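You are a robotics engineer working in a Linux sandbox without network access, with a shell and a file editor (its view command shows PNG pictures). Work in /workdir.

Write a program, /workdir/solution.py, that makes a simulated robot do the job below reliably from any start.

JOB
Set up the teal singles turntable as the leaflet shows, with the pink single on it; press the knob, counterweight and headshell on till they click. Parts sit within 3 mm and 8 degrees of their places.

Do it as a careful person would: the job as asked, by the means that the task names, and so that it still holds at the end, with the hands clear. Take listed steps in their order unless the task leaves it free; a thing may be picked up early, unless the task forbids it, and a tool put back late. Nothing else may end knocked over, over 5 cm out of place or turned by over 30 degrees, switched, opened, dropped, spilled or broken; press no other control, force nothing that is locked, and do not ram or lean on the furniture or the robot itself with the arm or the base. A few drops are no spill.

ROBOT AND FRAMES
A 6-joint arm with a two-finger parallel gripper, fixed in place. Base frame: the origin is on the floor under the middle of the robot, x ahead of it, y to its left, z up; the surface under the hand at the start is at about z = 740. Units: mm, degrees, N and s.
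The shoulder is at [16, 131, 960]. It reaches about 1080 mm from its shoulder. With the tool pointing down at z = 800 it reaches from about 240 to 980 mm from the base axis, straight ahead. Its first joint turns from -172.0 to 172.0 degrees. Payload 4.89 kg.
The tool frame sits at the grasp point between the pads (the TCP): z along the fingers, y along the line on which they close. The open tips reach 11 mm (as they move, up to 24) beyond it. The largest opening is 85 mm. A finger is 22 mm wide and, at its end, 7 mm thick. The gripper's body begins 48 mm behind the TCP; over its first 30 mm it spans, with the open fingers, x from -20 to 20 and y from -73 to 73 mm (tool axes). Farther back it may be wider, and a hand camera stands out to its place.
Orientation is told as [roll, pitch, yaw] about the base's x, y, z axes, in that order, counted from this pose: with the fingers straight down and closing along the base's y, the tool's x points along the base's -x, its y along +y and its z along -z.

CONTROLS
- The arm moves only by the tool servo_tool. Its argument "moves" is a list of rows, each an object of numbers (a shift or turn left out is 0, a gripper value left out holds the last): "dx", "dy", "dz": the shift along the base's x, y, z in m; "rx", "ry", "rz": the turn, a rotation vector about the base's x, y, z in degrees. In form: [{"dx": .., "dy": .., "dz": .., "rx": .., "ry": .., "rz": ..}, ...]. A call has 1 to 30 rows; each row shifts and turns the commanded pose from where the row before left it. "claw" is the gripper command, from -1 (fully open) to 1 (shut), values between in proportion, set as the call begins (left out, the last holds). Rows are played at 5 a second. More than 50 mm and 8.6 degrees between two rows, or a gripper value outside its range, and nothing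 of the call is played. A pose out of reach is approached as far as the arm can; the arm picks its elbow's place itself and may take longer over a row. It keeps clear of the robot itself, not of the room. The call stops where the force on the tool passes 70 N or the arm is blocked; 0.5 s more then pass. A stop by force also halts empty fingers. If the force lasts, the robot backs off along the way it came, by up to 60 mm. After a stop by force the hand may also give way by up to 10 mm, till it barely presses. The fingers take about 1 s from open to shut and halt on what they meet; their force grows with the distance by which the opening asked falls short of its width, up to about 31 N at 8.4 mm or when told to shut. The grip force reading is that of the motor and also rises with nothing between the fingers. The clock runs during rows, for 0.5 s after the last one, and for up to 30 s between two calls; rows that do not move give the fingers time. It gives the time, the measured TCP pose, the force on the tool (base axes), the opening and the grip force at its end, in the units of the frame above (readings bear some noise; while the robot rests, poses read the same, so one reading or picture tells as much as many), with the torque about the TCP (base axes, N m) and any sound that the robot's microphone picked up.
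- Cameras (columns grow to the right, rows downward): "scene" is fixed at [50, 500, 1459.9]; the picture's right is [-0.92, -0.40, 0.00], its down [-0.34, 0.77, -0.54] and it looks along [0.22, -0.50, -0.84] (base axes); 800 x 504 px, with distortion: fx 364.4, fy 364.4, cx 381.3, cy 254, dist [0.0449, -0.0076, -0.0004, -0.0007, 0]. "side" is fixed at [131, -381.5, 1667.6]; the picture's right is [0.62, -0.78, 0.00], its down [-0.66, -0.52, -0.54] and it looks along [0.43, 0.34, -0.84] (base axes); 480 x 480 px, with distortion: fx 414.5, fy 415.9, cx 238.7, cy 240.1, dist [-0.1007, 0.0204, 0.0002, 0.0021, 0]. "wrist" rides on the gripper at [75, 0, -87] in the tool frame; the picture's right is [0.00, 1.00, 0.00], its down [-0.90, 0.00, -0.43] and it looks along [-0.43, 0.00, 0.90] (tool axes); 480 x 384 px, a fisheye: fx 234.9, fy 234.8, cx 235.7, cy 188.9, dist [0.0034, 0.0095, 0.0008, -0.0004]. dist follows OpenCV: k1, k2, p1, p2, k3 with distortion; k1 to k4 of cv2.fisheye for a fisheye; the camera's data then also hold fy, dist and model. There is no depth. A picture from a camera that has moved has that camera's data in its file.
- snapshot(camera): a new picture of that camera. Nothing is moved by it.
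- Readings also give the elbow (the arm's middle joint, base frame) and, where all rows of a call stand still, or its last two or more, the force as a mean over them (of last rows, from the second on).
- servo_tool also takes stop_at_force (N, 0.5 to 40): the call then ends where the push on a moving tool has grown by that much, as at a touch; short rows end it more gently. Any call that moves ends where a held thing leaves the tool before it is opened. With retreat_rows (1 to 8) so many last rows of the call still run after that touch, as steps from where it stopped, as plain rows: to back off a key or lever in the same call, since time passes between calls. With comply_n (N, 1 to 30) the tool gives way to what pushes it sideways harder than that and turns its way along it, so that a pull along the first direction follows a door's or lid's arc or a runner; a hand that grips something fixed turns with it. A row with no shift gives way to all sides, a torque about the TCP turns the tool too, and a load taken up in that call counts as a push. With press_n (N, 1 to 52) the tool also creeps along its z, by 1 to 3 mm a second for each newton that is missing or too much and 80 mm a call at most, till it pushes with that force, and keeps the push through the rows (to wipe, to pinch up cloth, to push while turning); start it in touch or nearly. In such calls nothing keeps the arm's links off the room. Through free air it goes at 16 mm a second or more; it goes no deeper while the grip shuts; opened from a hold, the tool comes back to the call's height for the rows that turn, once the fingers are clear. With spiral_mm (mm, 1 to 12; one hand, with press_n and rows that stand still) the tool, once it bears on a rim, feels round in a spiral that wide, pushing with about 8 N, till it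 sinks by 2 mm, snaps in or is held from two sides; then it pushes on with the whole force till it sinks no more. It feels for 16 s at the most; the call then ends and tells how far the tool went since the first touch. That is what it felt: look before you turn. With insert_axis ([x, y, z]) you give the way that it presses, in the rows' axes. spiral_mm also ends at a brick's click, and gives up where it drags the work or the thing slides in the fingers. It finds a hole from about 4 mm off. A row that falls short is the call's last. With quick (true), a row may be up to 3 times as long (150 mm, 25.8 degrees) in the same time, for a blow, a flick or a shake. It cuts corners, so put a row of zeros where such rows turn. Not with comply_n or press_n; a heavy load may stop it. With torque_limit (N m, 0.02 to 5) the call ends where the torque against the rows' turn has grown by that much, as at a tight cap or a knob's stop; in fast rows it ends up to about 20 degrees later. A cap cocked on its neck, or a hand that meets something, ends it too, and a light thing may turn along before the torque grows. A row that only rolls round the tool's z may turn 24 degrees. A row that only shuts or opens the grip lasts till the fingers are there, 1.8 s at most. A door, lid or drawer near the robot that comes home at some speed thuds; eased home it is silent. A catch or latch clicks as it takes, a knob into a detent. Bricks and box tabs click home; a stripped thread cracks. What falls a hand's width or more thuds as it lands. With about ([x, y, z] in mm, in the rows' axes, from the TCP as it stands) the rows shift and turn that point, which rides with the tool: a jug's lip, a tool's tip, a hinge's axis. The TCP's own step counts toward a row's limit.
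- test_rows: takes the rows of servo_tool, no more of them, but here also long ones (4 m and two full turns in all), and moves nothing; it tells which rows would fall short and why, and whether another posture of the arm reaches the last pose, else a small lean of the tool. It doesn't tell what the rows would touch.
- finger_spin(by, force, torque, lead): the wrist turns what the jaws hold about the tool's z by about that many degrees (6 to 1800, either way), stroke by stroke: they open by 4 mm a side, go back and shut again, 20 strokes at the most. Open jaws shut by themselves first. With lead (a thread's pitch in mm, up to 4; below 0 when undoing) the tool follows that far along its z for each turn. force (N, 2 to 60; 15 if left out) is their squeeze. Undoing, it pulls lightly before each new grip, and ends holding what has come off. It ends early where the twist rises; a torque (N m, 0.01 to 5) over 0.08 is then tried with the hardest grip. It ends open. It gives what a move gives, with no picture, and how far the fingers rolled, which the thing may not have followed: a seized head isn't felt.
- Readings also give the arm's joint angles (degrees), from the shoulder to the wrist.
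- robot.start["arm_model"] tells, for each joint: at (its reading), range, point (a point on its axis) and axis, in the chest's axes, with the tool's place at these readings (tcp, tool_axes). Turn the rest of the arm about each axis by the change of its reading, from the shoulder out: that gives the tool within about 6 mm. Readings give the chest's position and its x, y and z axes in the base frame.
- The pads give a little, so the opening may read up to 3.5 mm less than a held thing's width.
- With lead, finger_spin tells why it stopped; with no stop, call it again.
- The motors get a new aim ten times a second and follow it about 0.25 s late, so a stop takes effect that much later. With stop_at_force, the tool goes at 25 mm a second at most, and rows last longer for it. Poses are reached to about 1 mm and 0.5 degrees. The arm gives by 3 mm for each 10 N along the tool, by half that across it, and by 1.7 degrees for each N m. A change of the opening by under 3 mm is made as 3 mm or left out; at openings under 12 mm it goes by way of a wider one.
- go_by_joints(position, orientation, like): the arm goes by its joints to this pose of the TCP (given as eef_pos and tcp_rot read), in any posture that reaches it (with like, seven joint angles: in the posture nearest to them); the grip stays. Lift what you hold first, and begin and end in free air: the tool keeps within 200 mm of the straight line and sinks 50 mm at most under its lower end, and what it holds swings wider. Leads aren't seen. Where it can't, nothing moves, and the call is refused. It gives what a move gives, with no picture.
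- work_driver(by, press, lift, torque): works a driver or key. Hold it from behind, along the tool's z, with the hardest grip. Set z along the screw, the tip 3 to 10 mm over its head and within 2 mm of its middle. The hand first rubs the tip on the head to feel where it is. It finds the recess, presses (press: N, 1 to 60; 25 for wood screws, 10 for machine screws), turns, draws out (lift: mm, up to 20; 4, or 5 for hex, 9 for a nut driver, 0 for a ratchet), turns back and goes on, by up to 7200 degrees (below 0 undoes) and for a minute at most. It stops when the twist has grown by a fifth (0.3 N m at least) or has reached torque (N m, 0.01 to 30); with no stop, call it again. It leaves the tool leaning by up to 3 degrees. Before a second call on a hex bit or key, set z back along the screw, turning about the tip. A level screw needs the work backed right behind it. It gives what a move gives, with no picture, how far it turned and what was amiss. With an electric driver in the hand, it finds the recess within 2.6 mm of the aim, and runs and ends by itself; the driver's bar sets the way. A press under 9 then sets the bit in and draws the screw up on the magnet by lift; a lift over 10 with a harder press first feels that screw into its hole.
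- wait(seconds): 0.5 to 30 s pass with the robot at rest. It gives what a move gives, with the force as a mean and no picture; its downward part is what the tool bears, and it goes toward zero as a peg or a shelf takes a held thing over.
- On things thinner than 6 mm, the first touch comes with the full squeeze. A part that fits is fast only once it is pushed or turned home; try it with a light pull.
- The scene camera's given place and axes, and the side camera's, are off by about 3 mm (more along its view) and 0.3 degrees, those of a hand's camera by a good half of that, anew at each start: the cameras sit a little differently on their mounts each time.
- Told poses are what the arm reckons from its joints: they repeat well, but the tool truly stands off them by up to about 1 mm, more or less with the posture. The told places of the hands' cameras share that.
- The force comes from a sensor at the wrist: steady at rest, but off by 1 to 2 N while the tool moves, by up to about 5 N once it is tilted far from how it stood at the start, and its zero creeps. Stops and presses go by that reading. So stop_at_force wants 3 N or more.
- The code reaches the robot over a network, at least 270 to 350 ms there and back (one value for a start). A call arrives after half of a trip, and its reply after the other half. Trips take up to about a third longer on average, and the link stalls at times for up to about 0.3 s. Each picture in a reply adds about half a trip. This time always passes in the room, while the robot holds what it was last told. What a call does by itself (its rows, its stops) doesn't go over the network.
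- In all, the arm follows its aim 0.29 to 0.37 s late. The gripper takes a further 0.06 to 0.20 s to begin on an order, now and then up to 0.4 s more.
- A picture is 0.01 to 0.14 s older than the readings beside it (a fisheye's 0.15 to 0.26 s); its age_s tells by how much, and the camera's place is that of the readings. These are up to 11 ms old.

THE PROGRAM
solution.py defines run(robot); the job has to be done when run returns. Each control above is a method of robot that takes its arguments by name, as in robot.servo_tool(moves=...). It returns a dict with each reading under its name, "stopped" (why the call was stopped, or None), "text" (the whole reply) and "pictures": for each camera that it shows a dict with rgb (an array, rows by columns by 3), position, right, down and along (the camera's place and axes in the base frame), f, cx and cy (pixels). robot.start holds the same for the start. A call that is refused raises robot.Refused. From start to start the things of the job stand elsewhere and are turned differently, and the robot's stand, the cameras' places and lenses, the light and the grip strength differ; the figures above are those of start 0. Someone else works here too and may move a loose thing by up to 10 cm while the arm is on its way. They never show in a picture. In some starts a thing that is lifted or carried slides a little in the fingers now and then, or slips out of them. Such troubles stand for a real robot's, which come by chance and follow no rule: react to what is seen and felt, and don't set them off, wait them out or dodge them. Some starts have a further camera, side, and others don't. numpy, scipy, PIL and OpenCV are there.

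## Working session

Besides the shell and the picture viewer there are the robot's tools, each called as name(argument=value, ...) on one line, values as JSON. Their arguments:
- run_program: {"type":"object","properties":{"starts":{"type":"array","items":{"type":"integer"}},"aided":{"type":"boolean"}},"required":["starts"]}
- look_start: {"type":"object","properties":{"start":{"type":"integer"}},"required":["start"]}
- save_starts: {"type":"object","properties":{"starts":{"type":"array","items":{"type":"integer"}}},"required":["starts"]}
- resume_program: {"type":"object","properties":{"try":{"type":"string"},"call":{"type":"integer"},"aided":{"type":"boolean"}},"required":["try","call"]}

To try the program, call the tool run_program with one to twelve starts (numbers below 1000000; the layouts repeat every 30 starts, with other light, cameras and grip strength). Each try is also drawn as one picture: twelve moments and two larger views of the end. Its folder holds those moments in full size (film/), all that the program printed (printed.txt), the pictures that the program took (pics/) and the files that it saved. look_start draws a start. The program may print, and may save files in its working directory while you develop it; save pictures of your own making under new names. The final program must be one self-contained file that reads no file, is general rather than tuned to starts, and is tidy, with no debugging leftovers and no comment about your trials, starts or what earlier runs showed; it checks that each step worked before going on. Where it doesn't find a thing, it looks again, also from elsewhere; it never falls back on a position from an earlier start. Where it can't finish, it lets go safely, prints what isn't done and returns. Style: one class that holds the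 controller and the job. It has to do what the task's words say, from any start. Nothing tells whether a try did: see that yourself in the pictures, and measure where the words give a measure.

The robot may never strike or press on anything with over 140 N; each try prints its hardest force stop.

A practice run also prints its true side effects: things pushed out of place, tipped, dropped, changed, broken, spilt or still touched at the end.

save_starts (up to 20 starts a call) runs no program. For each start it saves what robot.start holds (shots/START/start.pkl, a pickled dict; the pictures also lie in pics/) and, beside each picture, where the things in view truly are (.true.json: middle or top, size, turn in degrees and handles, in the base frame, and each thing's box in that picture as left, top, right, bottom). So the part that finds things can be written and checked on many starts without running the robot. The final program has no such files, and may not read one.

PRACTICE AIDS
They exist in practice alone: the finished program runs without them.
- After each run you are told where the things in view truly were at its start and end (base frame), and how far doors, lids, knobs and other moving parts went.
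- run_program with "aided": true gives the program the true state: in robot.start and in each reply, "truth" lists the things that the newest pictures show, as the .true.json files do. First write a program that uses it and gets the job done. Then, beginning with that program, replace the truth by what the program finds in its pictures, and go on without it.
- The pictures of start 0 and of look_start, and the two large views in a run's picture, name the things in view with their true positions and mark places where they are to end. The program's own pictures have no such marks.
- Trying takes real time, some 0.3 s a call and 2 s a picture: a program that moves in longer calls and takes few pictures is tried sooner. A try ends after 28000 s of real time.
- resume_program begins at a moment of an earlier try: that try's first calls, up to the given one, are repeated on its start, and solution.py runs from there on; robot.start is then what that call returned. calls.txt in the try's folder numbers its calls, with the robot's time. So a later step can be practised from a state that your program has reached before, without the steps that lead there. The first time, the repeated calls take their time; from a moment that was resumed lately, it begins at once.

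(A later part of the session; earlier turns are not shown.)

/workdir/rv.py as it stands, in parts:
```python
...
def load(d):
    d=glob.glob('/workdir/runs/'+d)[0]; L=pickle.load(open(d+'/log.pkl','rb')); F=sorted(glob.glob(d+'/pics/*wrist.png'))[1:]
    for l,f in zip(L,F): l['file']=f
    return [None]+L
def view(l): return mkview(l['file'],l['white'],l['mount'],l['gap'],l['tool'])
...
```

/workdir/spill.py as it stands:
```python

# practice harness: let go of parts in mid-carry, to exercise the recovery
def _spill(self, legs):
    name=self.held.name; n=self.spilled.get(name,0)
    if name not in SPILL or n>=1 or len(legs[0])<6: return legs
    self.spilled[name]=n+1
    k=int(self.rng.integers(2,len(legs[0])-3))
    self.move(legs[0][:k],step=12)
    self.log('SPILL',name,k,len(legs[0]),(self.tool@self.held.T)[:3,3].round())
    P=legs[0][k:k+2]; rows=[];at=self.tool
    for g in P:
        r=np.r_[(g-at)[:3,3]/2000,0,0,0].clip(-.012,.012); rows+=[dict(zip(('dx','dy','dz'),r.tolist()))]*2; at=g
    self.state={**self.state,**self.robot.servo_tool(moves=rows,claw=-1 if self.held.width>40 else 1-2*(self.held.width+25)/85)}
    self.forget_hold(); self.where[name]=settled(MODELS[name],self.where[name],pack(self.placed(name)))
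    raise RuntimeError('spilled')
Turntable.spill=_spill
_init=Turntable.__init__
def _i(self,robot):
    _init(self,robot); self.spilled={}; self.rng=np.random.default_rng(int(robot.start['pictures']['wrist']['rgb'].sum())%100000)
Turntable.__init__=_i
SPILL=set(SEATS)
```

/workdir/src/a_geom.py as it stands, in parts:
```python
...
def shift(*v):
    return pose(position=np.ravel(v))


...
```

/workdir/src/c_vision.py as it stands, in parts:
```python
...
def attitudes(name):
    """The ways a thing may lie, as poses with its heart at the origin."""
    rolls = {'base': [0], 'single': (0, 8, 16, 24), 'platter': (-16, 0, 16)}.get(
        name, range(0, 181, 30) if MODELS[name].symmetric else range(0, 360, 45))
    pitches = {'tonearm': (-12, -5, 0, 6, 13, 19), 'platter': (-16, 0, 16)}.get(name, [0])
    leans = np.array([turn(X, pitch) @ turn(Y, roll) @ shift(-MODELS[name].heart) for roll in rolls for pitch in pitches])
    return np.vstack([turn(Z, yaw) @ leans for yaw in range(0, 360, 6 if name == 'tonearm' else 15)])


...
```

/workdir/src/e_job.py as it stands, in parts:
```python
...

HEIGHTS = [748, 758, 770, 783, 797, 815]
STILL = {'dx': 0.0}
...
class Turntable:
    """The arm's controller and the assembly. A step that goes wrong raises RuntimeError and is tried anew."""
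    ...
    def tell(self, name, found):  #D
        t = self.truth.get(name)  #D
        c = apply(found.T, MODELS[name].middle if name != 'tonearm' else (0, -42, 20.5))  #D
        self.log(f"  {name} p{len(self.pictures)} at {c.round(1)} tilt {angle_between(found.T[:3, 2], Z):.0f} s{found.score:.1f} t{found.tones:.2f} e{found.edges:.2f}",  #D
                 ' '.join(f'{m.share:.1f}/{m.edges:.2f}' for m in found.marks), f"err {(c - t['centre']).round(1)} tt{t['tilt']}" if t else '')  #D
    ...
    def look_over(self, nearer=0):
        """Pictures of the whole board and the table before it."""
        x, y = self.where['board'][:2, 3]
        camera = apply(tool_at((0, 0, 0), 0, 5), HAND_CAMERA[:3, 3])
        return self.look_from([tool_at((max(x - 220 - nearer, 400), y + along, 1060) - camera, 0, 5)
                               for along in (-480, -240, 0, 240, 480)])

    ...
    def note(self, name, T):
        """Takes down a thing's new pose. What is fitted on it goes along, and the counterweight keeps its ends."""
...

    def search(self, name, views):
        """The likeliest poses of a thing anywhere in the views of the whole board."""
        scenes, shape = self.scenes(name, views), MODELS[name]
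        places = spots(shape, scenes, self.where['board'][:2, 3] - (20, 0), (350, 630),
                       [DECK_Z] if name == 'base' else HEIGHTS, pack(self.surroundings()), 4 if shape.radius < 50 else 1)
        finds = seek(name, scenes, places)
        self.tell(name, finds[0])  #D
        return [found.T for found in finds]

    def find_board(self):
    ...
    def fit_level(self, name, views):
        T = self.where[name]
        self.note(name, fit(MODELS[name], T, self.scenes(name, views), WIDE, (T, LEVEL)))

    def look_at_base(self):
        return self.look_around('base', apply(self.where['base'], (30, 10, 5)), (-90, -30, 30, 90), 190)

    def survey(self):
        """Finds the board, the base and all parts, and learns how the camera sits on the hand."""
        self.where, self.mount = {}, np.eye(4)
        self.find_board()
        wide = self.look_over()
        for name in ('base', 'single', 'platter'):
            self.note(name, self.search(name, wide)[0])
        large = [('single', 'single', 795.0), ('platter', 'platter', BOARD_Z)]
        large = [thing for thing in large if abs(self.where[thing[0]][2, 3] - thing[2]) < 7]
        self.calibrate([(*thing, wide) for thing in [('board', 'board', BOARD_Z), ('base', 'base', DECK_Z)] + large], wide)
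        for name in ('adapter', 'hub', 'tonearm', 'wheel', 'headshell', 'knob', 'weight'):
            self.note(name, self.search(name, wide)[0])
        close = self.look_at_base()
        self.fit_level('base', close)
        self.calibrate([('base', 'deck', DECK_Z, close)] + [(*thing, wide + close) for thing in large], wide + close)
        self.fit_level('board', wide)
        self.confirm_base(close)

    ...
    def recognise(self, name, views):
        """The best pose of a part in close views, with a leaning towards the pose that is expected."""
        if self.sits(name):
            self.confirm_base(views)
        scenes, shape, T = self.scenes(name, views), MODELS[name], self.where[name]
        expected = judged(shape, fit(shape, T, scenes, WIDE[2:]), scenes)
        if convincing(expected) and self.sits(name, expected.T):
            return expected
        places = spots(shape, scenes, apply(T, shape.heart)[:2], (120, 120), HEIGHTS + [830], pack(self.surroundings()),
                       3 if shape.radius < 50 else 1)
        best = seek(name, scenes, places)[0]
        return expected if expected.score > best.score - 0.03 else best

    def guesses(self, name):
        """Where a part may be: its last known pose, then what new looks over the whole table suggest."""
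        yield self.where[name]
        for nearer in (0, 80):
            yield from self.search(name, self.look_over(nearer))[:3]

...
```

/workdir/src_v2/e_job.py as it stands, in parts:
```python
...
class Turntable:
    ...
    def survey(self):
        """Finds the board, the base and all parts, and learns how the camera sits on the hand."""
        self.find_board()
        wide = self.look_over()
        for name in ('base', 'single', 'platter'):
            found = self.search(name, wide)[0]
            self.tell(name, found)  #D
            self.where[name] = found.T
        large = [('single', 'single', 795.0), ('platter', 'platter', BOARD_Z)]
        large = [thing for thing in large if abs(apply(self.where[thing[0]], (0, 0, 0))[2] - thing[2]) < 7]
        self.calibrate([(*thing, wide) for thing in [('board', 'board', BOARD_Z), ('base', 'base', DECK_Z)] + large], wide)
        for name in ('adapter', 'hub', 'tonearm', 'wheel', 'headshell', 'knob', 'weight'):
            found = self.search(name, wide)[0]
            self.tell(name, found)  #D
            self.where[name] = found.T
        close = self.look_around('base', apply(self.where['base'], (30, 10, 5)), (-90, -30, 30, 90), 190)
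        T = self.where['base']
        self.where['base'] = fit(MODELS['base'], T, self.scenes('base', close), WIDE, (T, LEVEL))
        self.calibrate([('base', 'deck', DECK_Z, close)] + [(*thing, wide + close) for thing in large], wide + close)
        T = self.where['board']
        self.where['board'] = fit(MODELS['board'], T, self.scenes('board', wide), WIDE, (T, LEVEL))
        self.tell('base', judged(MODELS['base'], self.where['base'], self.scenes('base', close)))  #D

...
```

View /workdir/runs/018_start93/film.png

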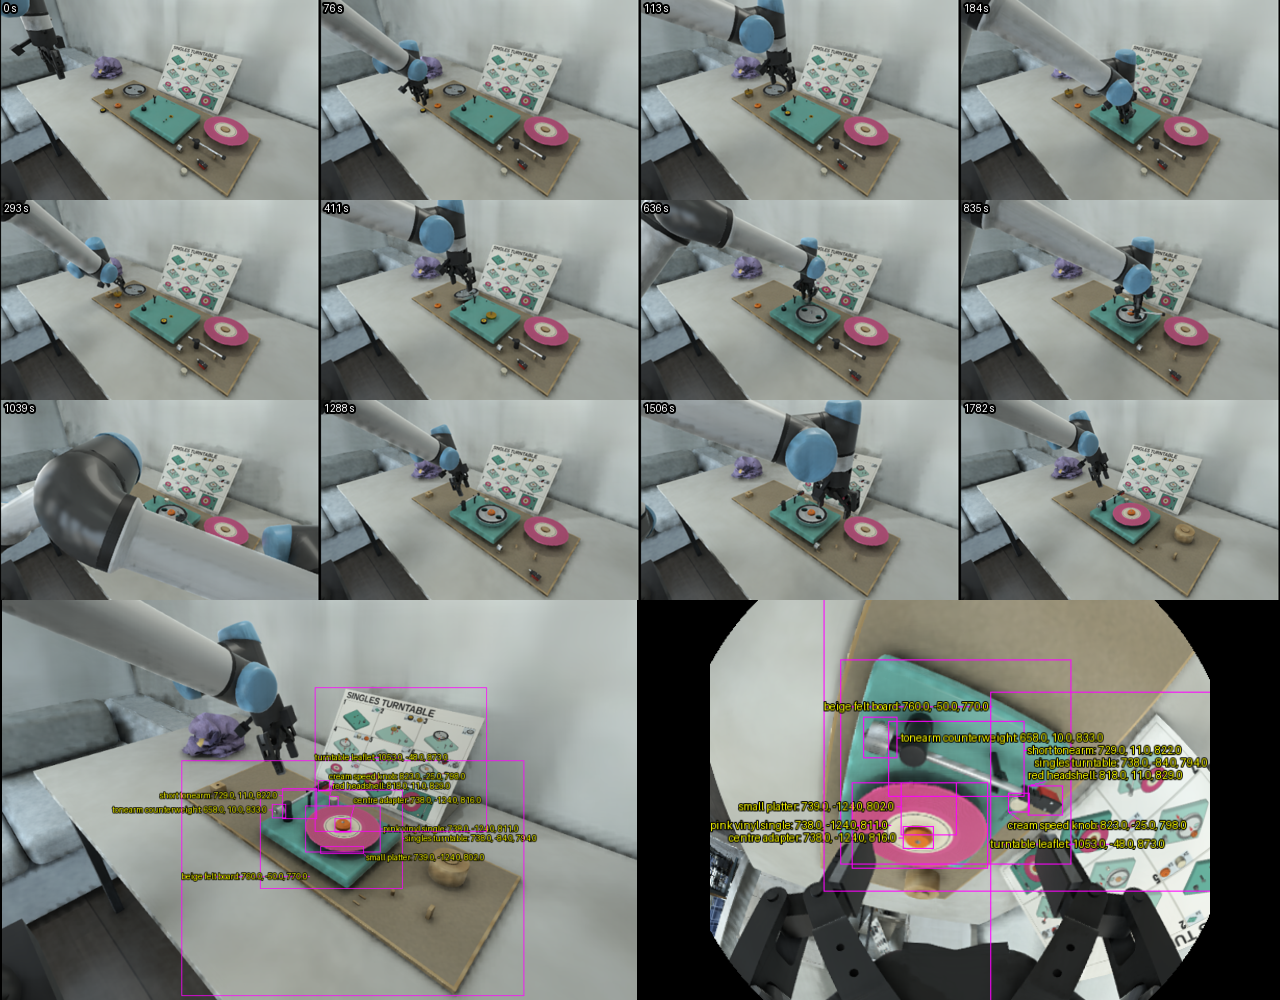

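```bash
cd /workdir && awk '$1>=830 && $1<=1320' runs/018*/log.txt | cut -c1-170; echo ...; awk '$1>=1600' runs/018*/log.txt | cut -c1-170; cat rv.py
```

```text
834 SPILL tonearm 11 28 [ 708. -175.  829.]
836 !! spilled
857   tonearm p124 at [ 661.2 -730.9  768.5] tilt 90 s-0.3 t0.30 e0.12 1.0/0.11 0.8/0.15 0.0/0.00 0.0/0.00 0.0/0.00 err [ -73.8 -516.9  -32.5] tt47
878   confirm base p128 by [-0.   0.2  0. ] [0. 0. 0.] e0.58 n2372
897   tonearm p131 at [ 811.5 -733.   769.6] tilt 11 s-1.1 t-0.29 e0.09 0.9/0.04 0.1/0.01 1.0/0.16 err [  76.5 -519.   -31.4] tt47
915   tonearm p136 at [ 722.5 -693.7  766.1] tilt 56 s-0.1 t0.17 e0.15 0.9/0.16 1.0/0.18 0.0/0.00 0.0/0.00 0.0/0.00 err [ -12.5 -479.7  -34.9] tt47
940   tonearm p139 at [ 623.7 -692.9  828.7] tilt 132 s-1.0 t-0.44 e0.04 0.0/0.02 0.8/0.05 0.5/0.05 err [-111.3 -478.9   27.7] tt47
954   tonearm p142 at [ 793.1 -666.2  835.5] tilt 130 s-0.5 t-0.63 e0.03 0.7/0.03 0.0/0.00 0.0/0.02 err [  58.1 -452.2   34.5] tt47
966   tonearm p145 at [ 797.5 -718.   762.9] tilt 133 s-1.0 t-0.34 e0.11 1.0/0.21 0.1/0.02 0.9/0.03 err [  62.5 -504.   -38.1] tt47
985   tonearm p150 at [ 655.8 -709.1  763.5] tilt 46 s-0.4 t0.23 e0.12 1.0/0.13 1.0/0.13 0.0/0.00 0.0/0.00 0.0/0.00 err [ -79.2 -495.1  -37.5] tt47
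1012   tonearm p153 at [ 769.4 -683.5  847.5] tilt 156 s-0.4 t-0.27 e0.09 0.0/0.00 0.8/0.12 0.1/0.02 err [  34.4 -469.5   46.5] tt47
1027   tonearm p156 at [ 715.1 -612.2  832.7] tilt 162 s-0.7 t-0.34 e0.04 0.6/0.06 0.4/0.02 0.1/0.12 err [ -19.9 -398.2   31.7] tt47
1039   tonearm p159 at [ 748.3 -730.   772.5] tilt 69 s-0.6 t-0.51 e0.16 1.0/0.31 0.1/0.03 0.9/0.03 err [  13.3 -516.   -28.5] tt47
1039 !! the tonearm was not found
1064   tonearm p164 at [ 688.9 -649.   771.7] tilt 94 s-0.4 t0.05 e0.13 1.0/0.13 1.0/0.16 0.0/0.00 0.0/0.00 0.0/0.00 err [ -46.1 -435.   -29.3] tt47
1091   confirm base p168 by [ 0.1  0.1 -0.2] [0.  0.  0.1] e0.57 n2378
1110   tonearm p171 at [ 672.1 -747.2  757.8] tilt 0 s-1.2 t0.10 e0.06 1.0/0.07 0.7/0.06 1.0/0.06 err [ -55.9 -485.2  -11.2] tt178
1130   tonearm p176 at [ 726.9 -261.7  769.4] tilt 180 s2.0 t0.35 e0.37 0.9/0.40 1.0/0.35 0.8/0.44 0.3/0.37 0.0/0.00 err [-1.1  0.3  0.4] tt178
1160   tonearm p179 at [ 726.9 -262.6  768.6] tilt 179 s2.0 t0.36 e0.39 0.7/0.45 1.0/0.40 1.0/0.41 err [-1.1 -0.6 -0.4] tt178
1160 == tonearm [-261.     2.1  -11.3] False
1160 plan tonearm 4.0 w21.0 tilt 60
1179   refit tonearm p180 by [0.4 0.5 0. ] [-0.  -0.   0.2] t0.35 e0.35 sh0.84
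1190   gap 22.0 for 21.0 force [-3.9, -2.4, 8.1]
1191 put down tonearm [725. 137. 760.]
1230   tonearm p183 at [744.7 178.4 758.9] tilt 91 s3.5 t0.86 e0.44 1.0/0.45 1.0/0.48 1.0/0.49 err [-0.3 -0.6 -0.1] tt90
1230 == tonearm [125.8 -39.4 -39.9] False
1230 plan tonearm 5.6 w21.0 tilt 41
1248   refit tonearm p184 by [ 0.   0.5 -0. ] [0.  0.  0.1] t0.77 e0.34 sh0.81
1259   gap 22.0 for 21.0 force [-0.7, 1.0, 3.1]
1270   hold tonearm p185 by [-1.3 -0.1  0. ] [-0.1  0.1  0.1] s0.54 t0.19 e0.36 sh0.67 err [-0.7 -0.9  0.9] tt1
1270   loose tonearm p185 by [-2.  -0.1  0.5] [-0.2 -0.7  0. ] s0.61 t0.20 e0.38 sh0.67 err [-1.3 -0.9  1.3] tt1
1270   confirm base p185 by [-0.5 -0.4 -0.1] [ 0.  0. -0.] e0.52 n510
1280   short 0.6 off [0.2 0.4 0.6] [1.5, 0.5, -1.0]
1280   short 0.6 off [0.2 0.4 0.6] [1.5, 0.5, -1.0]
1296   confirm base p188 by [0.3 0.4 0.2] [-0.  -0.   0.1] e0.60 n1529
1296   tonearm p188 at [728.1  10.3 822. ] tilt 0 s2.2 t0.09 e0.42 0.9/0.46 1.0/0.45 0.9/0.45 err [-0.9 -0.7 -0. ] tt0
1296 == tonearm [-0.2  0.2  0.3] True
1310   headshell p191 at [ 620.4 -408.2  758.6] tilt 1 s2.2 t0.68 e0.46 1.0/0.54 1.0/0.45 1.0/0.48 err [-0.6 -0.2  0.6] tt90
1310 == headshell [-403.2  183.9  -70.1] False
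1310 plan headshell 0.4 w15.8 tilt 1
1319   refit headshell p192 by [ 0.2  0.2 -0. ] [ 0.   0.  -0.1] t0.75 e0.39 sh1.00
...
1609   single p233 at [ 820.6 -350.9  795.6] tilt 0 s4.0 t0.86 e0.73 1.0/0.79 1.0/0.79 1.0/0.76 err [-1.4 -0.9 -0.4] tt0
1609 == single [-227.5  -80.1  -15.9] False
1609 plan single [(-10, 14, -1, 90), (-10, 3, -1, 90)]
1621   refit single p234 by [ 1.3 -1.6  0.1] [-0. -0. -0.] t0.65 e0.53 sh0.84
1632   gap 3.2 for 2 force [-0.5, -2.9, 3.4]
1639 SPILL single 5 14 [ 807. -271.  864.]
1640 !! spilled
1666   single p240 at [ 823.1 -266.4  796.1] tilt 3 s3.7 t0.78 e0.73 0.6/0.75 1.0/0.80 0.4/0.78 0.8/0.79 0.0/0.00 err [-0.9 -0.4  0.1] tt4
1682   confirm base p244 by [-0.1  0.2 -0.1] [ 0.   0.  -0.1] e0.55 n3225
1697   single p247 at [ 822.9 -266.8  796. ] tilt 4 s4.2 t0.85 e0.73 1.0/0.76 1.0/0.79 1.0/0.77 err [-1.1 -0.8  0. ] tt4
1697 == single [-143.4  -83.8  -15.2] False
1697 plan single [(0, 17, -1, 90), (-10, 3, -1, 90)]
1708   refit single p248 by [ 1.7 -1.3  0.1] [-0.  -0.   0.1] t0.65 e0.49 sh0.83
1724   gap 4.0 for 2 force [-0.8, -2.1, 4.7]
1742   gap 1.6 force [-0.4, -3.1, 2.9] off [-0.2 -0.6  0.4]
1764   confirm base p253 by [-0.3 -0.3  0. ] [ 0.1 -0.  -0. ] e0.53 n1617
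1764   single p253 at [ 736.9 -124.8  810.6] tilt 0 s3.8 t0.79 e0.74 1.0/0.80 1.0/0.78 1.0/0.79 err [-1.1 -0.8 -0.4] tt0
1764 == single [-0.2  0.5 -0.4] True
1774   confirm base p256 by [ 0.   0.1 -0. ] [-0.   0.  -0.1] e0.57 n2230
1774   refit tonearm p256 by [0.1 0.1 0. ] [-0.1  0.   0. ] t0.12 e0.41 sh0.81
1774   refit weight p256 by [-0.2  0.1 -0. ] [-0.   0.  -0.2] t-0.03 e0.44 sh0.99
"""rv.py run name:pic ... -> overlays of the pose believed after that picture"""
from dev import *
def load(d):
    d=glob.glob('/workdir/runs/'+d)[0]; L=pickle.load(open(d+'/log.pkl','rb')); F=sorted(glob.glob(d+'/pics/*wrist.png'))[1:]
    for l,f in zip(L,F): l['file']=f
    return [None]+L
def view(l): return mkview(l['file'],l['white'],l['mount'],l['gap'],l['tool'])
if __name__=='__main__':
    ims=[]; S=int(os.environ.get('S',330))
    for a in sys.argv[1:]:
        if ':' not in a and '_' in a: L=load(a); continue
        if ':' not in a: ims.append(cv2.resize(cv2.imread(L[int(a)]['file'])[::-1,::-1],(S*5//4,S))); continue
        n,p,*q=a.split(':'); p=int(p); v=view(L[p]); nxt=L[min(int(q[0]) if q else p+1,len(L)-1)]
        held=nxt['held'] if nxt['held'] and nxt['held'][0]==n else L[p]['held'] if L[p]['held'] and L[p]['held'][0]==n else None
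        T=L[p]['tool']@held[1] if held else nxt['where'][n]
        ims.append(overlay(MODELS[n],T,scene_for(n,v,L[p]['where'],bool(held)),S=S,draw=not os.environ.get('RAW')))
    sheet(ims,int(os.environ.get('C',4)),'v/s.png')
```

```bash
cd /workdir && C=3 S=330 python rv.py '018_*' 120 121 122 125 126 127 172 173 177 && cat dev.py | head -60
```

```text
import glob,json,sys,os,pickle,time
def build(pat='src/[a-d]_*.py'):
    return ''.join(open(f).read() for f in sorted(glob.glob('/workdir/'+pat)))
exec(compile(build(),'built','exec'))
np.set_printoptions(linewidth=200,suppress=True,precision=2)
cv2.setNumThreads(1)
def picture(f):
    c=json.load(open(f.replace('.png','.json'))); c['rgb']=cv2.imread(f)[:,:,::-1].copy(); return c
def mkview(f,white,mount=np.eye(4),gap=85,tool=None):
    c=picture(f); tool=pose(np.array([c['right'],c['down'],c['along']]).T,c['position'])@inverse(HAND_CAMERA) if tool is None else tool; v=make_view(c,mount,white,tool,gap); v.rgb=c['rgb']; return v
def overlay(shape,T,view,S=380,half=None,draw=True):
    uv=to_pixels(view,apply(T,shape.hull))[0]; c=(uv.min(0)+uv.max(0))/2; h=half or np.ptp(uv,axis=0).max()*.6+4
    k=S/(2*h); im=cv2.warpAffine(view.rgb[:,:,::-1].copy(),np.array([[k,0,S/2-k*c[0]],[0,k,S/2-k*c[1]]]),(S,S),flags=cv2.INTER_CUBIC)
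    if draw:
      for p in outline(shape,T,view)[1]:
        cv2.circle(im,tuple(int(x) for x in np.round(((p-c)*k+S/2)*8)),8,(255,0,255),-1,cv2.LINE_AA,3)
    return im[::-1,::-1].copy()
def sheet(ims,cols,out):
    h=max(i.shape[0] for i in ims); w=max(i.shape[1] for i in ims); rows=(len(ims)+cols-1)//cols
    M=np.zeros((rows*h,cols*w,3),np.uint8)
    for k,i in enumerate(ims): M[k//cols*h:k//cols*h+i.shape[0],k%cols*w:k%cols*w+i.shape[1]]=i
    cv2.imwrite(out,M)
def show(T): return f"{T[:3,3].round(2)} z{T[:3,2].round(3)} yaw {heading(T[:3,0]):.1f}"
```

View /workdir/v/s.png

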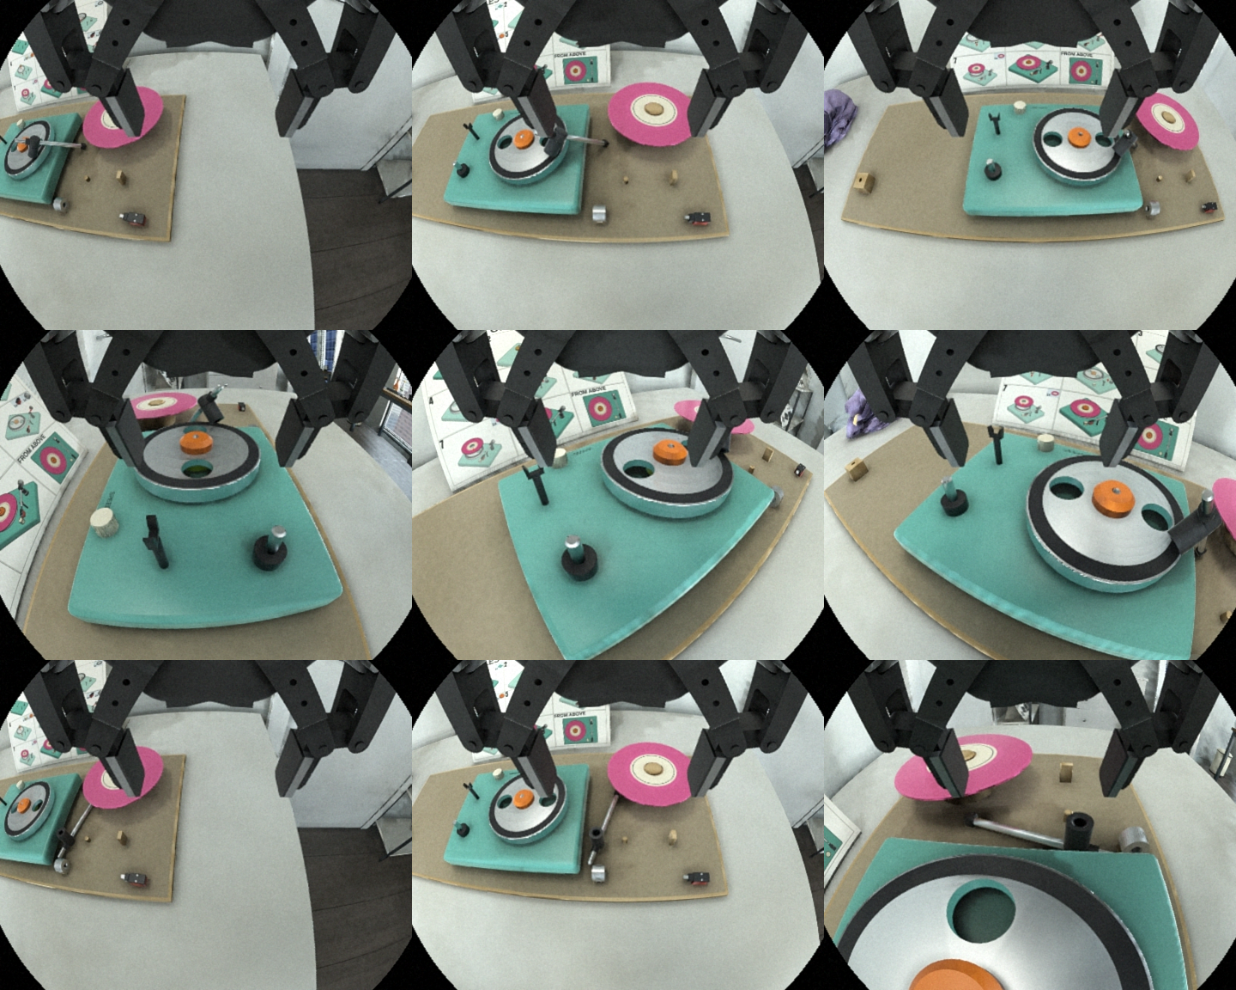

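```bash
cd /workdir && python - <<'E'
p='src/c_vision.py'; s=open(p).read()
s=s.replace("pitches = {'tonearm': (-12, -5, 0, 6, 13, 19),","pitches = {'tonearm': (-50, -36, -23, -12, -5, 0, 6, 13, 19, 28, 38, 48, 60),")
open(p,'w').write(s)
p='src/e_job.py'; s=open(p).read()
s=s.replace("HEIGHTS = [748, 758, 770, 783, 797, 815]","HEIGHTS = [748, 758, 770, 783, 797, 813, 830]")
s=s.replace("HEIGHTS + [830]","HEIGHTS")
s=s.replace('''    def search(self, name, views):
        """The likeliest poses of a thing anywhere in the views of the whole board."""''','''    def search(self, name, views, along=530):
        """The likeliest finds of a thing in the views of the whole board, up to so far along it from its middle."""''')
s=s.replace("(350, 630),","(350, along),")
s=s.replace("        return [found.T for found in finds]\n","        return finds\n")
s=s.replace("self.search(name, wide)[0])\n        large","self.search(name, wide)[0].T)\n        large")
s=s.replace("self.search(name, wide)[0])\n        close = self.look_at_base()\n        self.fit_level('base', close)\n        self.calibrate","self.search(name, wide)[0].T)\n        close = self.look_at_base()\n        self.fit_level('base', close)\n        self.calibrate")
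s=s.replace('''                self.note(name, self.search(name, wide)[0])
''','''                found = self.search(name, wide)[0]
                self.note(name, found.T if found.edges > 0.17 and found.score > 0.2 else T)
''')
s=s.replace('''        for nearer in (0, 80):
            yield from self.search(name, self.look_over(nearer))[:3]''','''        for nearer, along in ((0, 530), (80, 650)):
            for found in self.search(name, self.look_over(nearer), along)[:3]:
                yield found.T''')
open(p,'w').write(s)
E
grep -n "self.search" src/e_job.py
cat > t14.py <<'E'
from rv import *
exec(open('src/e_job.py').read())
L=load(sys.argv[1]); name=sys.argv[2]
def job(p):
    j=Turntable(SimpleNamespace(start={'t':0})); j.where=dict(L[p]['where']); j.fitted=L[p]['fitted']; j.truth=L[p]['truth']; j.log=lambda *a: print(*a); return j
for r in sys.argv[3:]:
    a,b=map(int,r.split('-')); j=job(b); t=time.time()
    if b-a==4: f=j.search(name,[view(L[p]) for p in range(a,b+1)]); print([ (x.T[:3,3].round(),round(x.score,1)) for x in f],time.time()-t); T=f[0].T
    else:
        j.where[name]=shift(20,20,0)@T if 'T' in dir() else j.where[name]; f=j.recognise(name,[view(L[p]) for p in range(a,b+1)]); j.tell(name,f); print(time.time()-t)
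E
python t14.py '018_*' tonearm 120-124 125-128 132-136 146-150 160-164 172-176
```

```text
237:            self.note(name, self.search(name, wide)[0].T)
242:            self.note(name, self.search(name, wide)[0].T)
255:                found = self.search(name, wide)[0]
278:            for found in self.search(name, self.look_over(nearer), along)[:3]:
  tonearm p0 at [ 736.1 -217.3  805.1] tilt 106 s0.3 t-0.06 e0.24 1.0/0.44 0.6/0.22 0.5/0.20 0.9/0.12 0.0/0.00 err [ 1.1 -3.3  4.1] tt47
[(array([ 707., -201.,  838.]), np.float64(0.3))] 5.702174663543701
  tonearm p0 at [ 866.7 -314.4  748.7] tilt 98 s0.1 t0.45 e0.16 0.0/0.00 0.0/0.19 0.7/0.21 0.0/0.00 err [ 131.7 -100.4  -52.3] tt47
4.046401500701904
  tonearm p0 at [ 735.2 -211.3  799.6] tilt 49 s0.9 t-0.02 e0.30 1.0/0.39 0.7/0.32 0.9/0.26 0.8/0.32 0.0/0.00 err [ 0.2  2.7 -1.4] tt47
[(array([ 707., -179.,  818.]), np.float64(0.9))] 5.310513257980347
  tonearm p0 at [ 785.3 -357.8  787.3] tilt 88 s-0.0 t-0.51 e0.16 0.0/0.38 0.2/0.35 0.0/0.33 0.2/0.12 0.0/0.00 err [  50.3 -143.8  -13.7] tt47
[(array([ 804., -389.,  758.]), np.float64(-0.0))] 6.038840293884277
  tonearm p0 at [ 741.8 -217.1  806.3] tilt 125 s0.4 t-0.09 e0.25 1.0/0.41 0.5/0.24 0.5/0.17 0.9/0.18 0.0/0.00 err [ 6.8 -3.1  5.3] tt47
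[(array([ 719., -204.,  845.]), np.float64(0.4))] 6.356492042541504
  tonearm p0 at [ 726.9 -261.7  769.4] tilt 180 s2.0 t0.36 e0.37 0.9/0.40 1.0/0.36 0.8/0.44 0.3/0.37 0.0/0.00 err [-1.1  0.3  0.4] tt178
[(array([ 687., -250.,  790.]), np.float64(2.0))] 5.925180435180664
```

```bash
cd /workdir && python build.py spill
```

```text
1825 lines
```

run_program(starts=[94,97,103,104,107,110,111,113,116,118], aided=true)

```text
start 94: the program ran to its end; ended at 2042 s after 969 calls; force stops 0; side effects: none; picture: runs/019_start94/film.png
truly, at the start (base frame, mm): singles turntable middle [773.0, 78.0, 794.0], turned 95.0 degrees; spindle hub middle [671.0, 451.0, 778.0], turned -149.0 degrees; drive wheel middle [665.0, 330.0, 755.0], turned -90.0 degrees; small platter middle [820.0, 335.0, 758.0], turned -82.0 degrees; centre adapter middle [597.0, 280.0, 756.0], turned -32.0 degrees; pink vinyl single middle [822.0, -250.0, 796.0], turned -90.0 degrees; short tonearm middle [692.0, -237.0, 770.0], turned 0.0 degrees; red headshell middle [630.0, -254.0, 758.0], turned -10.0 degrees; tonearm counterweight middle [632.0, -155.0, 763.0], turned 0.0 degrees; cream speed knob middle [684.0, -352.0, 758.0], turned -16.0 degrees
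truly, at the end (base frame, mm): singles turntable middle [773.0, 78.0, 794.0], turned 95.0 degrees; spindle hub middle [777.0, 38.0, 796.0], turned -163.0 degrees; drive wheel middle [722.0, 34.0, 795.0], turned -114.0 degrees; small platter middle [777.0, 39.0, 802.0], turned -84.0 degrees; centre adapter middle [551.0, 109.0, 759.0], turned 90.0 degrees; pink vinyl single middle [822.0, -250.0, 796.0], turned -90.0 degrees; short tonearm middle [692.0, -237.0, 770.0], turned 0.0 degrees; red headshell middle [630.0, -254.0, 758.0], turned -10.0 degrees; tonearm counterweight middle [632.0, -155.0, 763.0], turned 0.0 degrees; cream speed knob middle [853.0, 144.0, 798.0], turned -8.0 degrees; beige felt board middle [760.0, 50.0, 770.0], turned -90.0 degrees
Not done: adapter, tonearm, headshell, weight, single (the adapter does not go into its place).

start 97: the program ran to its end; ended at 1413 s after 634 calls; force stops 0; side effects: none; picture: runs/019_start97/film.png
truly, at the start (base frame, mm): singles turntable middle [824.0, -26.0, 794.0], turned 175.0 degrees; spindle hub middle [748.0, 428.0, 768.0], turned 133.0 degrees; drive wheel middle [664.0, 300.0, 755.0], turned 10.0 degrees; small platter middle [870.0, 285.0, 758.0], turned -82.0 degrees; centre adapter middle [626.0, 54.0, 752.0], turned 138.0 degrees; pink vinyl single middle [872.0, -300.0, 796.0], turned -90.0 degrees; short tonearm middle [742.0, -287.0, 770.0], turned 0.0 degrees; red headshell middle [680.0, -304.0, 758.0], turned -10.0 degrees; tonearm counterweight middle [682.0, -205.0, 763.0], turned 0.0 degrees; cream speed knob middle [721.0, -456.0, 748.0], turned -96.0 degrees; beige felt board middle [810.0, 0.0, 770.0], turned -90.0 degrees
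truly, at the end (base frame, mm): singles turntable middle [824.0, -26.0, 794.0], turned 175.0 degrees; spindle hub middle [864.0, -29.0, 796.0], turned 102.0 degrees; drive wheel middle [859.0, -84.0, 795.0], turned -102.0 degrees; small platter middle [864.0, -29.0, 802.0], turned 2.0 degrees; centre adapter middle [864.0, -29.0, 816.0], turned 121.0 degrees; pink vinyl single middle [872.0, -300.0, 796.0], turned -90.0 degrees; short tonearm middle [729.0, -25.0, 822.0], turned 175.0 degrees; red headshell middle [752.0, -49.0, 798.0], turned 163.0 degrees; tonearm counterweight middle [682.0, -205.0, 763.0], turned 0.0 degrees; cream speed knob middle [774.0, 65.0, 798.0], turned -100.0 degrees; beige felt board middle [810.0, 0.0, 770.0], turned -90.0 degrees; turntable leaflet middle [1107.0, -9.0, 873.0], turned -88.0 degrees
Not done: headshell, weight, single (no grip suits the headshell).

start 103: the program ran to its end; ended at 1997 s after 999 calls; force stops 0; side effects: none; picture: runs/019_start103/film.png
truly, at the start (base frame, mm): singles turntable middle [769.0, -90.0, 794.0], turned 107.0 degrees; spindle hub middle [675.0, 255.0, 782.0], turned -90.0 degrees; drive wheel middle [606.0, 239.0, 755.0], turned 125.0 degrees; small platter middle [820.0, 185.0, 758.0], turned -82.0 degrees; centre adapter middle [671.0, 142.0, 756.0], turned -103.0 degrees; pink vinyl single middle [822.0, -400.0, 796.0], turned -90.0 degrees; short tonearm middle [676.0, -344.0, 762.0], turned -93.0 degrees; red headshell middle [630.0, -404.0, 758.0], turned -10.0 degrees; tonearm counterweight middle [632.0, -305.0, 763.0], turned 0.0 degrees; cream speed knob middle [577.0, -449.0, 748.0], turned -45.0 degrees
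truly, at the end (base frame, mm): singles turntable middle [769.0, -90.0, 794.0], turned 107.0 degrees; spindle hub middle [781.0, -128.0, 797.0], turned -88.0 degrees; drive wheel middle [728.0, -144.0, 795.0], turned 77.0 degrees; small platter middle [781.0, -128.0, 823.0], turned -73.0 degrees; centre adapter middle [671.0, 142.0, 756.0], turned -103.0 degrees; pink vinyl single middle [822.0, -400.0, 796.0], turned -90.0 degrees; short tonearm middle [676.0, -343.0, 763.0], turned -93.0 degrees; red headshell middle [630.0, -404.0, 758.0], turned -10.0 degrees; tonearm counterweight middle [632.0, -305.0, 763.0], turned 0.0 degrees; cream speed knob middle [577.0, -449.0, 748.0], turned -45.0 degrees; beige felt board middle [760.0, -100.0, 770.0], turned -90.0 degrees; turntable leaflet middle [1055.0, -119.0, 873.0], turned -90.0 degrees
Not done: platter, knob, adapter, tonearm, headshell, weight, single (the platter does not go into its place).

start 104: the program ran to its end; ended at 1572 s after 723 calls; force stops 0; side effects: none; picture: runs/019_start104/film.png
truly, at the start (base frame, mm): singles turntable middle [840.0, 0.0, 794.0], turned -90.0 degrees; spindle hub middle [788.0, 403.0, 778.0], turned 135.0 degrees; drive wheel middle [681.0, 278.0, 751.0], turned -120.0 degrees; small platter middle [920.0, 285.0, 758.0], turned -82.0 degrees; centre adapter middle [691.0, 123.0, 756.0], turned -24.0 degrees; pink vinyl single middle [922.0, -300.0, 796.0], turned -90.0 degrees; short tonearm middle [796.0, -465.0, 757.0], turned 0.0 degrees; red headshell middle [730.0, -304.0, 758.0], turned -10.0 degrees; tonearm counterweight middle [732.0, -205.0, 763.0], turned 0.0 degrees; cream speed knob middle [675.0, -242.0, 748.0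], turned -127.0 degrees
truly, at the end (base frame, mm): singles turntable middle [840.0, 0.0, 794.0], turned -90.0 degrees; spindle hub middle [840.0, 40.0, 796.0], turned 111.0 degrees; drive wheel middle [895.0, 40.0, 795.0], turned -140.0 degrees; small platter middle [840.0, 39.0, 802.0], turned -90.0 degrees; centre adapter middle [840.0, 39.0, 816.0], turned -37.0 degrees; pink vinyl single middle [840.0, 39.0, 811.0], turned -100.0 degrees; short tonearm middle [848.0, -95.0, 822.0], turned -90.0 degrees; red headshell middle [759.0, -95.0, 829.0], turned -90.0 degrees; tonearm counterweight middle [919.0, -95.0, 833.0], turned -90.0 degrees; cream speed knob middle [754.0, -58.0, 798.0], turned -130.0 degrees; beige felt board middle [860.0, 0.0, 770.0], turned -90.0 degrees; turntable leaflet middle [1149.0, -15.0, 873.0], turned -89.0 degrees; brown felt board middle [920.0, -170.0, 504.0], turned -90.0 degrees

start 107: the program ran to its end; ended at 1529 s after 731 calls; force stops 0; side effects: none; picture: runs/019_start107/film.png
truly, at the start (base frame, mm): singles turntable middle [640.0, 50.0, 794.0], turned -90.0 degrees; spindle hub middle [587.0, 452.0, 771.0], turned 128.0 degrees; drive wheel middle [532.0, 346.0, 755.0], turned -13.0 degrees; small platter middle [720.0, 335.0, 758.0], turned -82.0 degrees; centre adapter middle [523.0, 249.0, 756.0], turned -11.0 degrees; pink vinyl single middle [722.0, -250.0, 796.0], turned -90.0 degrees; short tonearm middle [619.0, -373.0, 755.0], turned 165.0 degrees; red headshell middle [530.0, -254.0, 758.0], turned -10.0 degrees; tonearm counterweight middle [532.0, -155.0, 763.0], turned 0.0 degrees; cream speed knob middle [534.0, -381.0, 753.0], turned -72.0 degrees; beige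 felt board middle [660.0, 50.0, 770.0], turned -90.0 degrees
truly, at the end (base frame, mm): singles turntable middle [640.0, 50.0, 794.0], turned -90.0 degrees; spindle hub middle [640.0, 90.0, 796.0], turned 79.0 degrees; drive wheel middle [695.0, 90.0, 795.0], turned -54.0 degrees; small platter middle [641.0, 90.0, 802.0], turned -90.0 degrees; centre adapter middle [641.0, 90.0, 816.0], turned -68.0 degrees; pink vinyl single middle [641.0, 90.0, 811.0], turned -44.0 degrees; short tonearm middle [648.0, -45.0, 822.0], turned -90.0 degrees; red headshell middle [559.0, -46.0, 829.0], turned -90.0 degrees; tonearm counterweight middle [719.0, -45.0, 833.0], turned 90.0 degrees; cream speed knob middle [554.0, -8.0, 798.0], turned 34.0 degrees; beige felt board middle [660.0, 50.0, 770.0], turned -90.0 degrees; turntable leaflet middle [954.0, -35.0, 873.0], turned -93.0 degrees
solution.py:1437: RuntimeWarning: Mean of empty slice.
  self.log(f'  confirm base p{len(self.pictures)} by {(refined - T)[:3, 3].round(1)} {rotation_vector(refined[:3, :3] @ T[:3, :3].T).round(1)} e{marks.mean():.2f} n{len(marks)}')  #D
  ret = ret.dtype.type(ret / rcount)

start 110: the program ran to its end; ended at 1239 s after 532 calls; force stops 0; side effects: none; picture: runs/019_start110/film.png
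truly, at the start (base frame, mm): singles turntable middle [790.0, -100.0, 794.0], turned -90.0 degrees; spindle hub middle [725.0, 255.0, 782.0], turned -90.0 degrees; drive wheel middle [613.0, 186.0, 745.0], turned 140.0 degrees; small platter middle [870.0, 185.0, 758.0], turned -82.0 degrees; centre adapter middle [733.0, 74.0, 756.0], turned 101.0 degrees; pink vinyl single middle [872.0, -400.0, 796.0], turned -90.0 degrees; short tonearm middle [776.0, -527.0, 759.0], turned 21.0 degrees; red headshell middle [680.0, -404.0, 758.0], turned -10.0 degrees; tonearm counterweight middle [682.0, -305.0, 763.0], turned 0.0 degrees; cream speed knob middle [700.0, -552.0, 748.0], turned 39.0 degrees
truly, at the end (base frame, mm): singles turntable middle [790.0, -100.0, 794.0], turned -90.0 degrees; spindle hub middle [790.0, -60.0, 796.0], turned -99.0 degrees; drive wheel middle [845.0, -60.0, 795.0], turned 159.0 degrees; small platter middle [790.0, -60.0, 802.0], turned -90.0 degrees; centre adapter middle [790.0, -60.0, 816.0], turned 80.0 degrees; pink vinyl single middle [830.0, -365.0, 788.0], turned -91.0 degrees; short tonearm middle [750.0, -368.0, 759.0], turned -74.0 degrees; red headshell middle [680.0, -404.0, 758.0], turned -10.0 degrees; tonearm counterweight middle [682.0, -305.0, 763.0], turned 0.0 degrees; cream speed knob middle [704.0, -158.0, 798.0], turned 88.0 degrees; beige felt board middle [810.0, -100.0, 770.0], turned -90.0 degrees; turntable leaflet middle [1106.0, -178.0, 873.0], turned -92.0 degrees
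Not done: tonearm, headshell, weight, single (no grip suits the tonearm).

start 111: the program ran to its end; ended at 1293 s after 601 calls; force stops 0; side effects: none; picture: runs/019_start111/film.png
truly, at the start (base frame, mm): singles turntable middle [740.0, 100.0, 794.0], turned -90.0 degrees; spindle hub middle [676.0, 543.0, 761.0], turned 125.0 degrees; drive wheel middle [585.0, 388.0, 753.0], turned -111.0 degrees; small platter middle [820.0, 385.0, 758.0], turned -82.0 degrees; centre adapter middle [586.0, 304.0, 755.0], turned 117.0 degrees; pink vinyl single middle [822.0, -200.0, 796.0], turned -90.0 degrees; short tonearm middle [594.0, -134.0, 762.0], turned 0.0 degrees; red headshell middle [630.0, -204.0, 758.0], turned -10.0 degrees; tonearm counterweight middle [632.0, -105.0, 763.0], turned 0.0 degrees; cream speed knob middle [580.0, -229.0, 753.0], turned 61.0 degrees; beige felt board middle [760.0, 100.0, 770.0], turned -90.0 degrees
truly, at the end (base frame, mm): singles turntable middle [740.0, 100.0, 794.0], turned -90.0 degrees; spindle hub middle [740.0, 140.0, 796.0], turned 83.0 degrees; drive wheel middle [795.0, 140.0, 795.0], turned 29.0 degrees; small platter middle [740.0, 140.0, 802.0], turned -90.0 degrees; centre adapter middle [740.0, 139.0, 816.0], turned 102.0 degrees; pink vinyl single middle [822.0, -200.0, 796.0], turned -90.0 degrees; short tonearm middle [748.0, 5.0, 822.0], turned -90.0 degrees; red headshell middle [684.0, -105.0, 758.0], turned -177.0 degrees; tonearm counterweight middle [632.0, -105.0, 763.0], turned 0.0 degrees; cream speed knob middle [654.0, 42.0, 798.0], turned -15.0 degrees; beige felt board middle [760.0, 100.0, 770.0], turned -90.0 degrees; turntable leaflet middle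 [1049.0, 77.0, 873.0], turned -90.0 degrees
Not done: headshell, weight, single (no grip suits the headshell).

start 113: the program ran to its end; ended at 1283 s after 603 calls; force stops 0; side effects: none; picture: runs/019_start113/film.png
truly, at the start (base frame, mm): singles turntable middle [735.0, -56.0, 794.0], turned -89.0 degrees; spindle hub middle [631.0, 404.0, 778.0], turned 47.0 degrees; drive wheel middle [542.0, 376.0, 755.0], turned -15.0 degrees; small platter middle [770.0, 285.0, 758.0], turned -82.0 degrees; centre adapter middle [561.0, 212.0, 756.0], turned -142.0 degrees; pink vinyl single middle [772.0, -300.0, 796.0], turned -90.0 degrees; short tonearm middle [506.0, -446.0, 752.0], turned -99.0 degrees; red headshell middle [580.0, -304.0, 758.0], turned -10.0 degrees; tonearm counterweight middle [582.0, -205.0, 763.0], turned 0.0 degrees; cream speed knob middle [521.0, -377.0, 748.0], turned -108.0 degrees
truly, at the end (base frame, mm): singles turntable middle [735.0, -56.0, 794.0], turned -89.0 degrees; spindle hub middle [734.0, -16.0, 796.0], turned 20.0 degrees; drive wheel middle [789.0, -15.0, 795.0], turned -98.0 degrees; small platter middle [734.0, -16.0, 802.0], turned -89.0 degrees; centre adapter middle [734.0, -16.0, 816.0], turned -159.0 degrees; pink vinyl single middle [772.0, -300.0, 796.0], turned -90.0 degrees; short tonearm middle [745.0, -150.0, 822.0], turned -89.0 degrees; red headshell middle [590.0, -176.0, 758.0], turned -59.0 degrees; tonearm counterweight middle [582.0, -205.0, 763.0], turned 0.0 degrees; cream speed knob middle [650.0, -115.0, 798.0], turned -92.0 degrees; beige felt board middle [710.0, 0.0, 770.0], turned -90.0 degrees
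Not done: headshell, weight, single (no grip suits the headshell).

start 116: the program ran to its end; ended at 1531 s after 700 calls; force stops 0; side effects: none; picture: runs/019_start116/film.png
truly, at the start (base frame, mm): singles turntable middle [767.0, -23.0, 794.0], turned -179.0 degrees; spindle hub middle [681.0, 354.0, 771.0], turned 20.0 degrees; drive wheel middle [611.0, 293.0, 755.0], turned 75.0 degrees; small platter middle [820.0, 235.0, 758.0], turned -82.0 degrees; centre adapter middle [611.0, 143.0, 756.0], turned 87.0 degrees; pink vinyl single middle [822.0, -350.0, 796.0], turned -90.0 degrees; short tonearm middle [710.0, -335.0, 762.0], turned -177.0 degrees; red headshell middle [630.0, -354.0, 758.0], turned -10.0 degrees; tonearm counterweight middle [632.0, -255.0, 763.0], turned 0.0 degrees; cream speed knob middle [579.0, -399.0, 753.0], turned -44.0 degrees; beige felt board middle [760.0, -50.0, 770.0], turned -90.0 degrees
truly, at the end (base frame, mm): singles turntable middle [767.0, -23.0, 794.0], turned -179.0 degrees; spindle hub middle [807.0, -22.0, 796.0], turned 25.0 degrees; drive wheel middle [808.0, -76.0, 795.0], turned -29.0 degrees; small platter middle [807.0, -22.0, 802.0], turned -179.0 degrees; centre adapter middle [808.0, -22.0, 816.0], turned 123.0 degrees; pink vinyl single middle [822.0, -350.0, 796.0], turned -90.0 degrees; short tonearm middle [672.0, -33.0, 822.0], turned -178.0 degrees; red headshell middle [698.0, 24.0, 798.0], turned 77.0 degrees; tonearm counterweight middle [632.0, -255.0, 763.0], turned 0.0 degrees; cream speed knob middle [707.0, 62.0, 798.0], turned -53.0 degrees; beige felt board middle [760.0, -50.0, 770.0], turned -90.0 degrees; turntable leaflet middle [1062.0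, -89.0, 873.0], turned -89.0 degrees
Not done: headshell, weight, single (no grip suits the headshell).

start 118: the program ran to its end; ended at 1228 s after 596 calls; force stops 0; side effects: none; picture: runs/019_start118/film.png
truly, at the start (base frame, mm): singles turntable middle [886.0, 43.0, 794.0], turned 84.0 degrees; spindle hub middle [809.0, 472.0, 768.0], turned 93.0 degrees; drive wheel middle [717.0, 358.0, 755.0], turned 173.0 degrees; small platter middle [913.0, 328.0, 758.0], turned -82.0 degrees; centre adapter middle [687.0, 88.0, 756.0], turned 33.0 degrees; pink vinyl single middle [910.0, -257.0, 796.0], turned -90.0 degrees; short tonearm middle [609.0, -378.0, 752.0], turned -69.0 degrees; red headshell middle [718.0, -260.0, 758.0], turned -10.0 degrees; tonearm counterweight middle [721.0, -161.0, 763.0], turned 0.0 degrees; cream speed knob middle [742.0, -392.0, 748.0], turned 159.0 degrees
truly, at the end (base frame, mm): singles turntable middle [886.0, 43.0, 794.0], turned 84.0 degrees; spindle hub middle [881.0, 3.0, 796.0], turned 47.0 degrees; drive wheel middle [827.0, 9.0, 795.0], turned 140.0 degrees; small platter middle [881.0, 3.0, 802.0], turned -96.0 degrees; centre adapter middle [687.0, 88.0, 756.0], turned 33.0 degrees; pink vinyl single middle [910.0, -257.0, 796.0], turned -90.0 degrees; short tonearm middle [609.0, -378.0, 752.0], turned -69.0 degrees; red headshell middle [718.0, -260.0, 758.0], turned -10.0 degrees; tonearm counterweight middle [717.0, -104.0, 763.0], turned -173.0 degrees; cream speed knob middle [934.0, -142.0, 758.0], turned 140.0 degrees; beige felt board middle [851.0, 43.0, 770.0], turned -90.0 degrees; turntable leaflet middle [1164.0, 70.0, 873.0], turned -91.0 degrees
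Not done: knob, adapter, tonearm, headshell, weight, single (no grip suits the knob).
```

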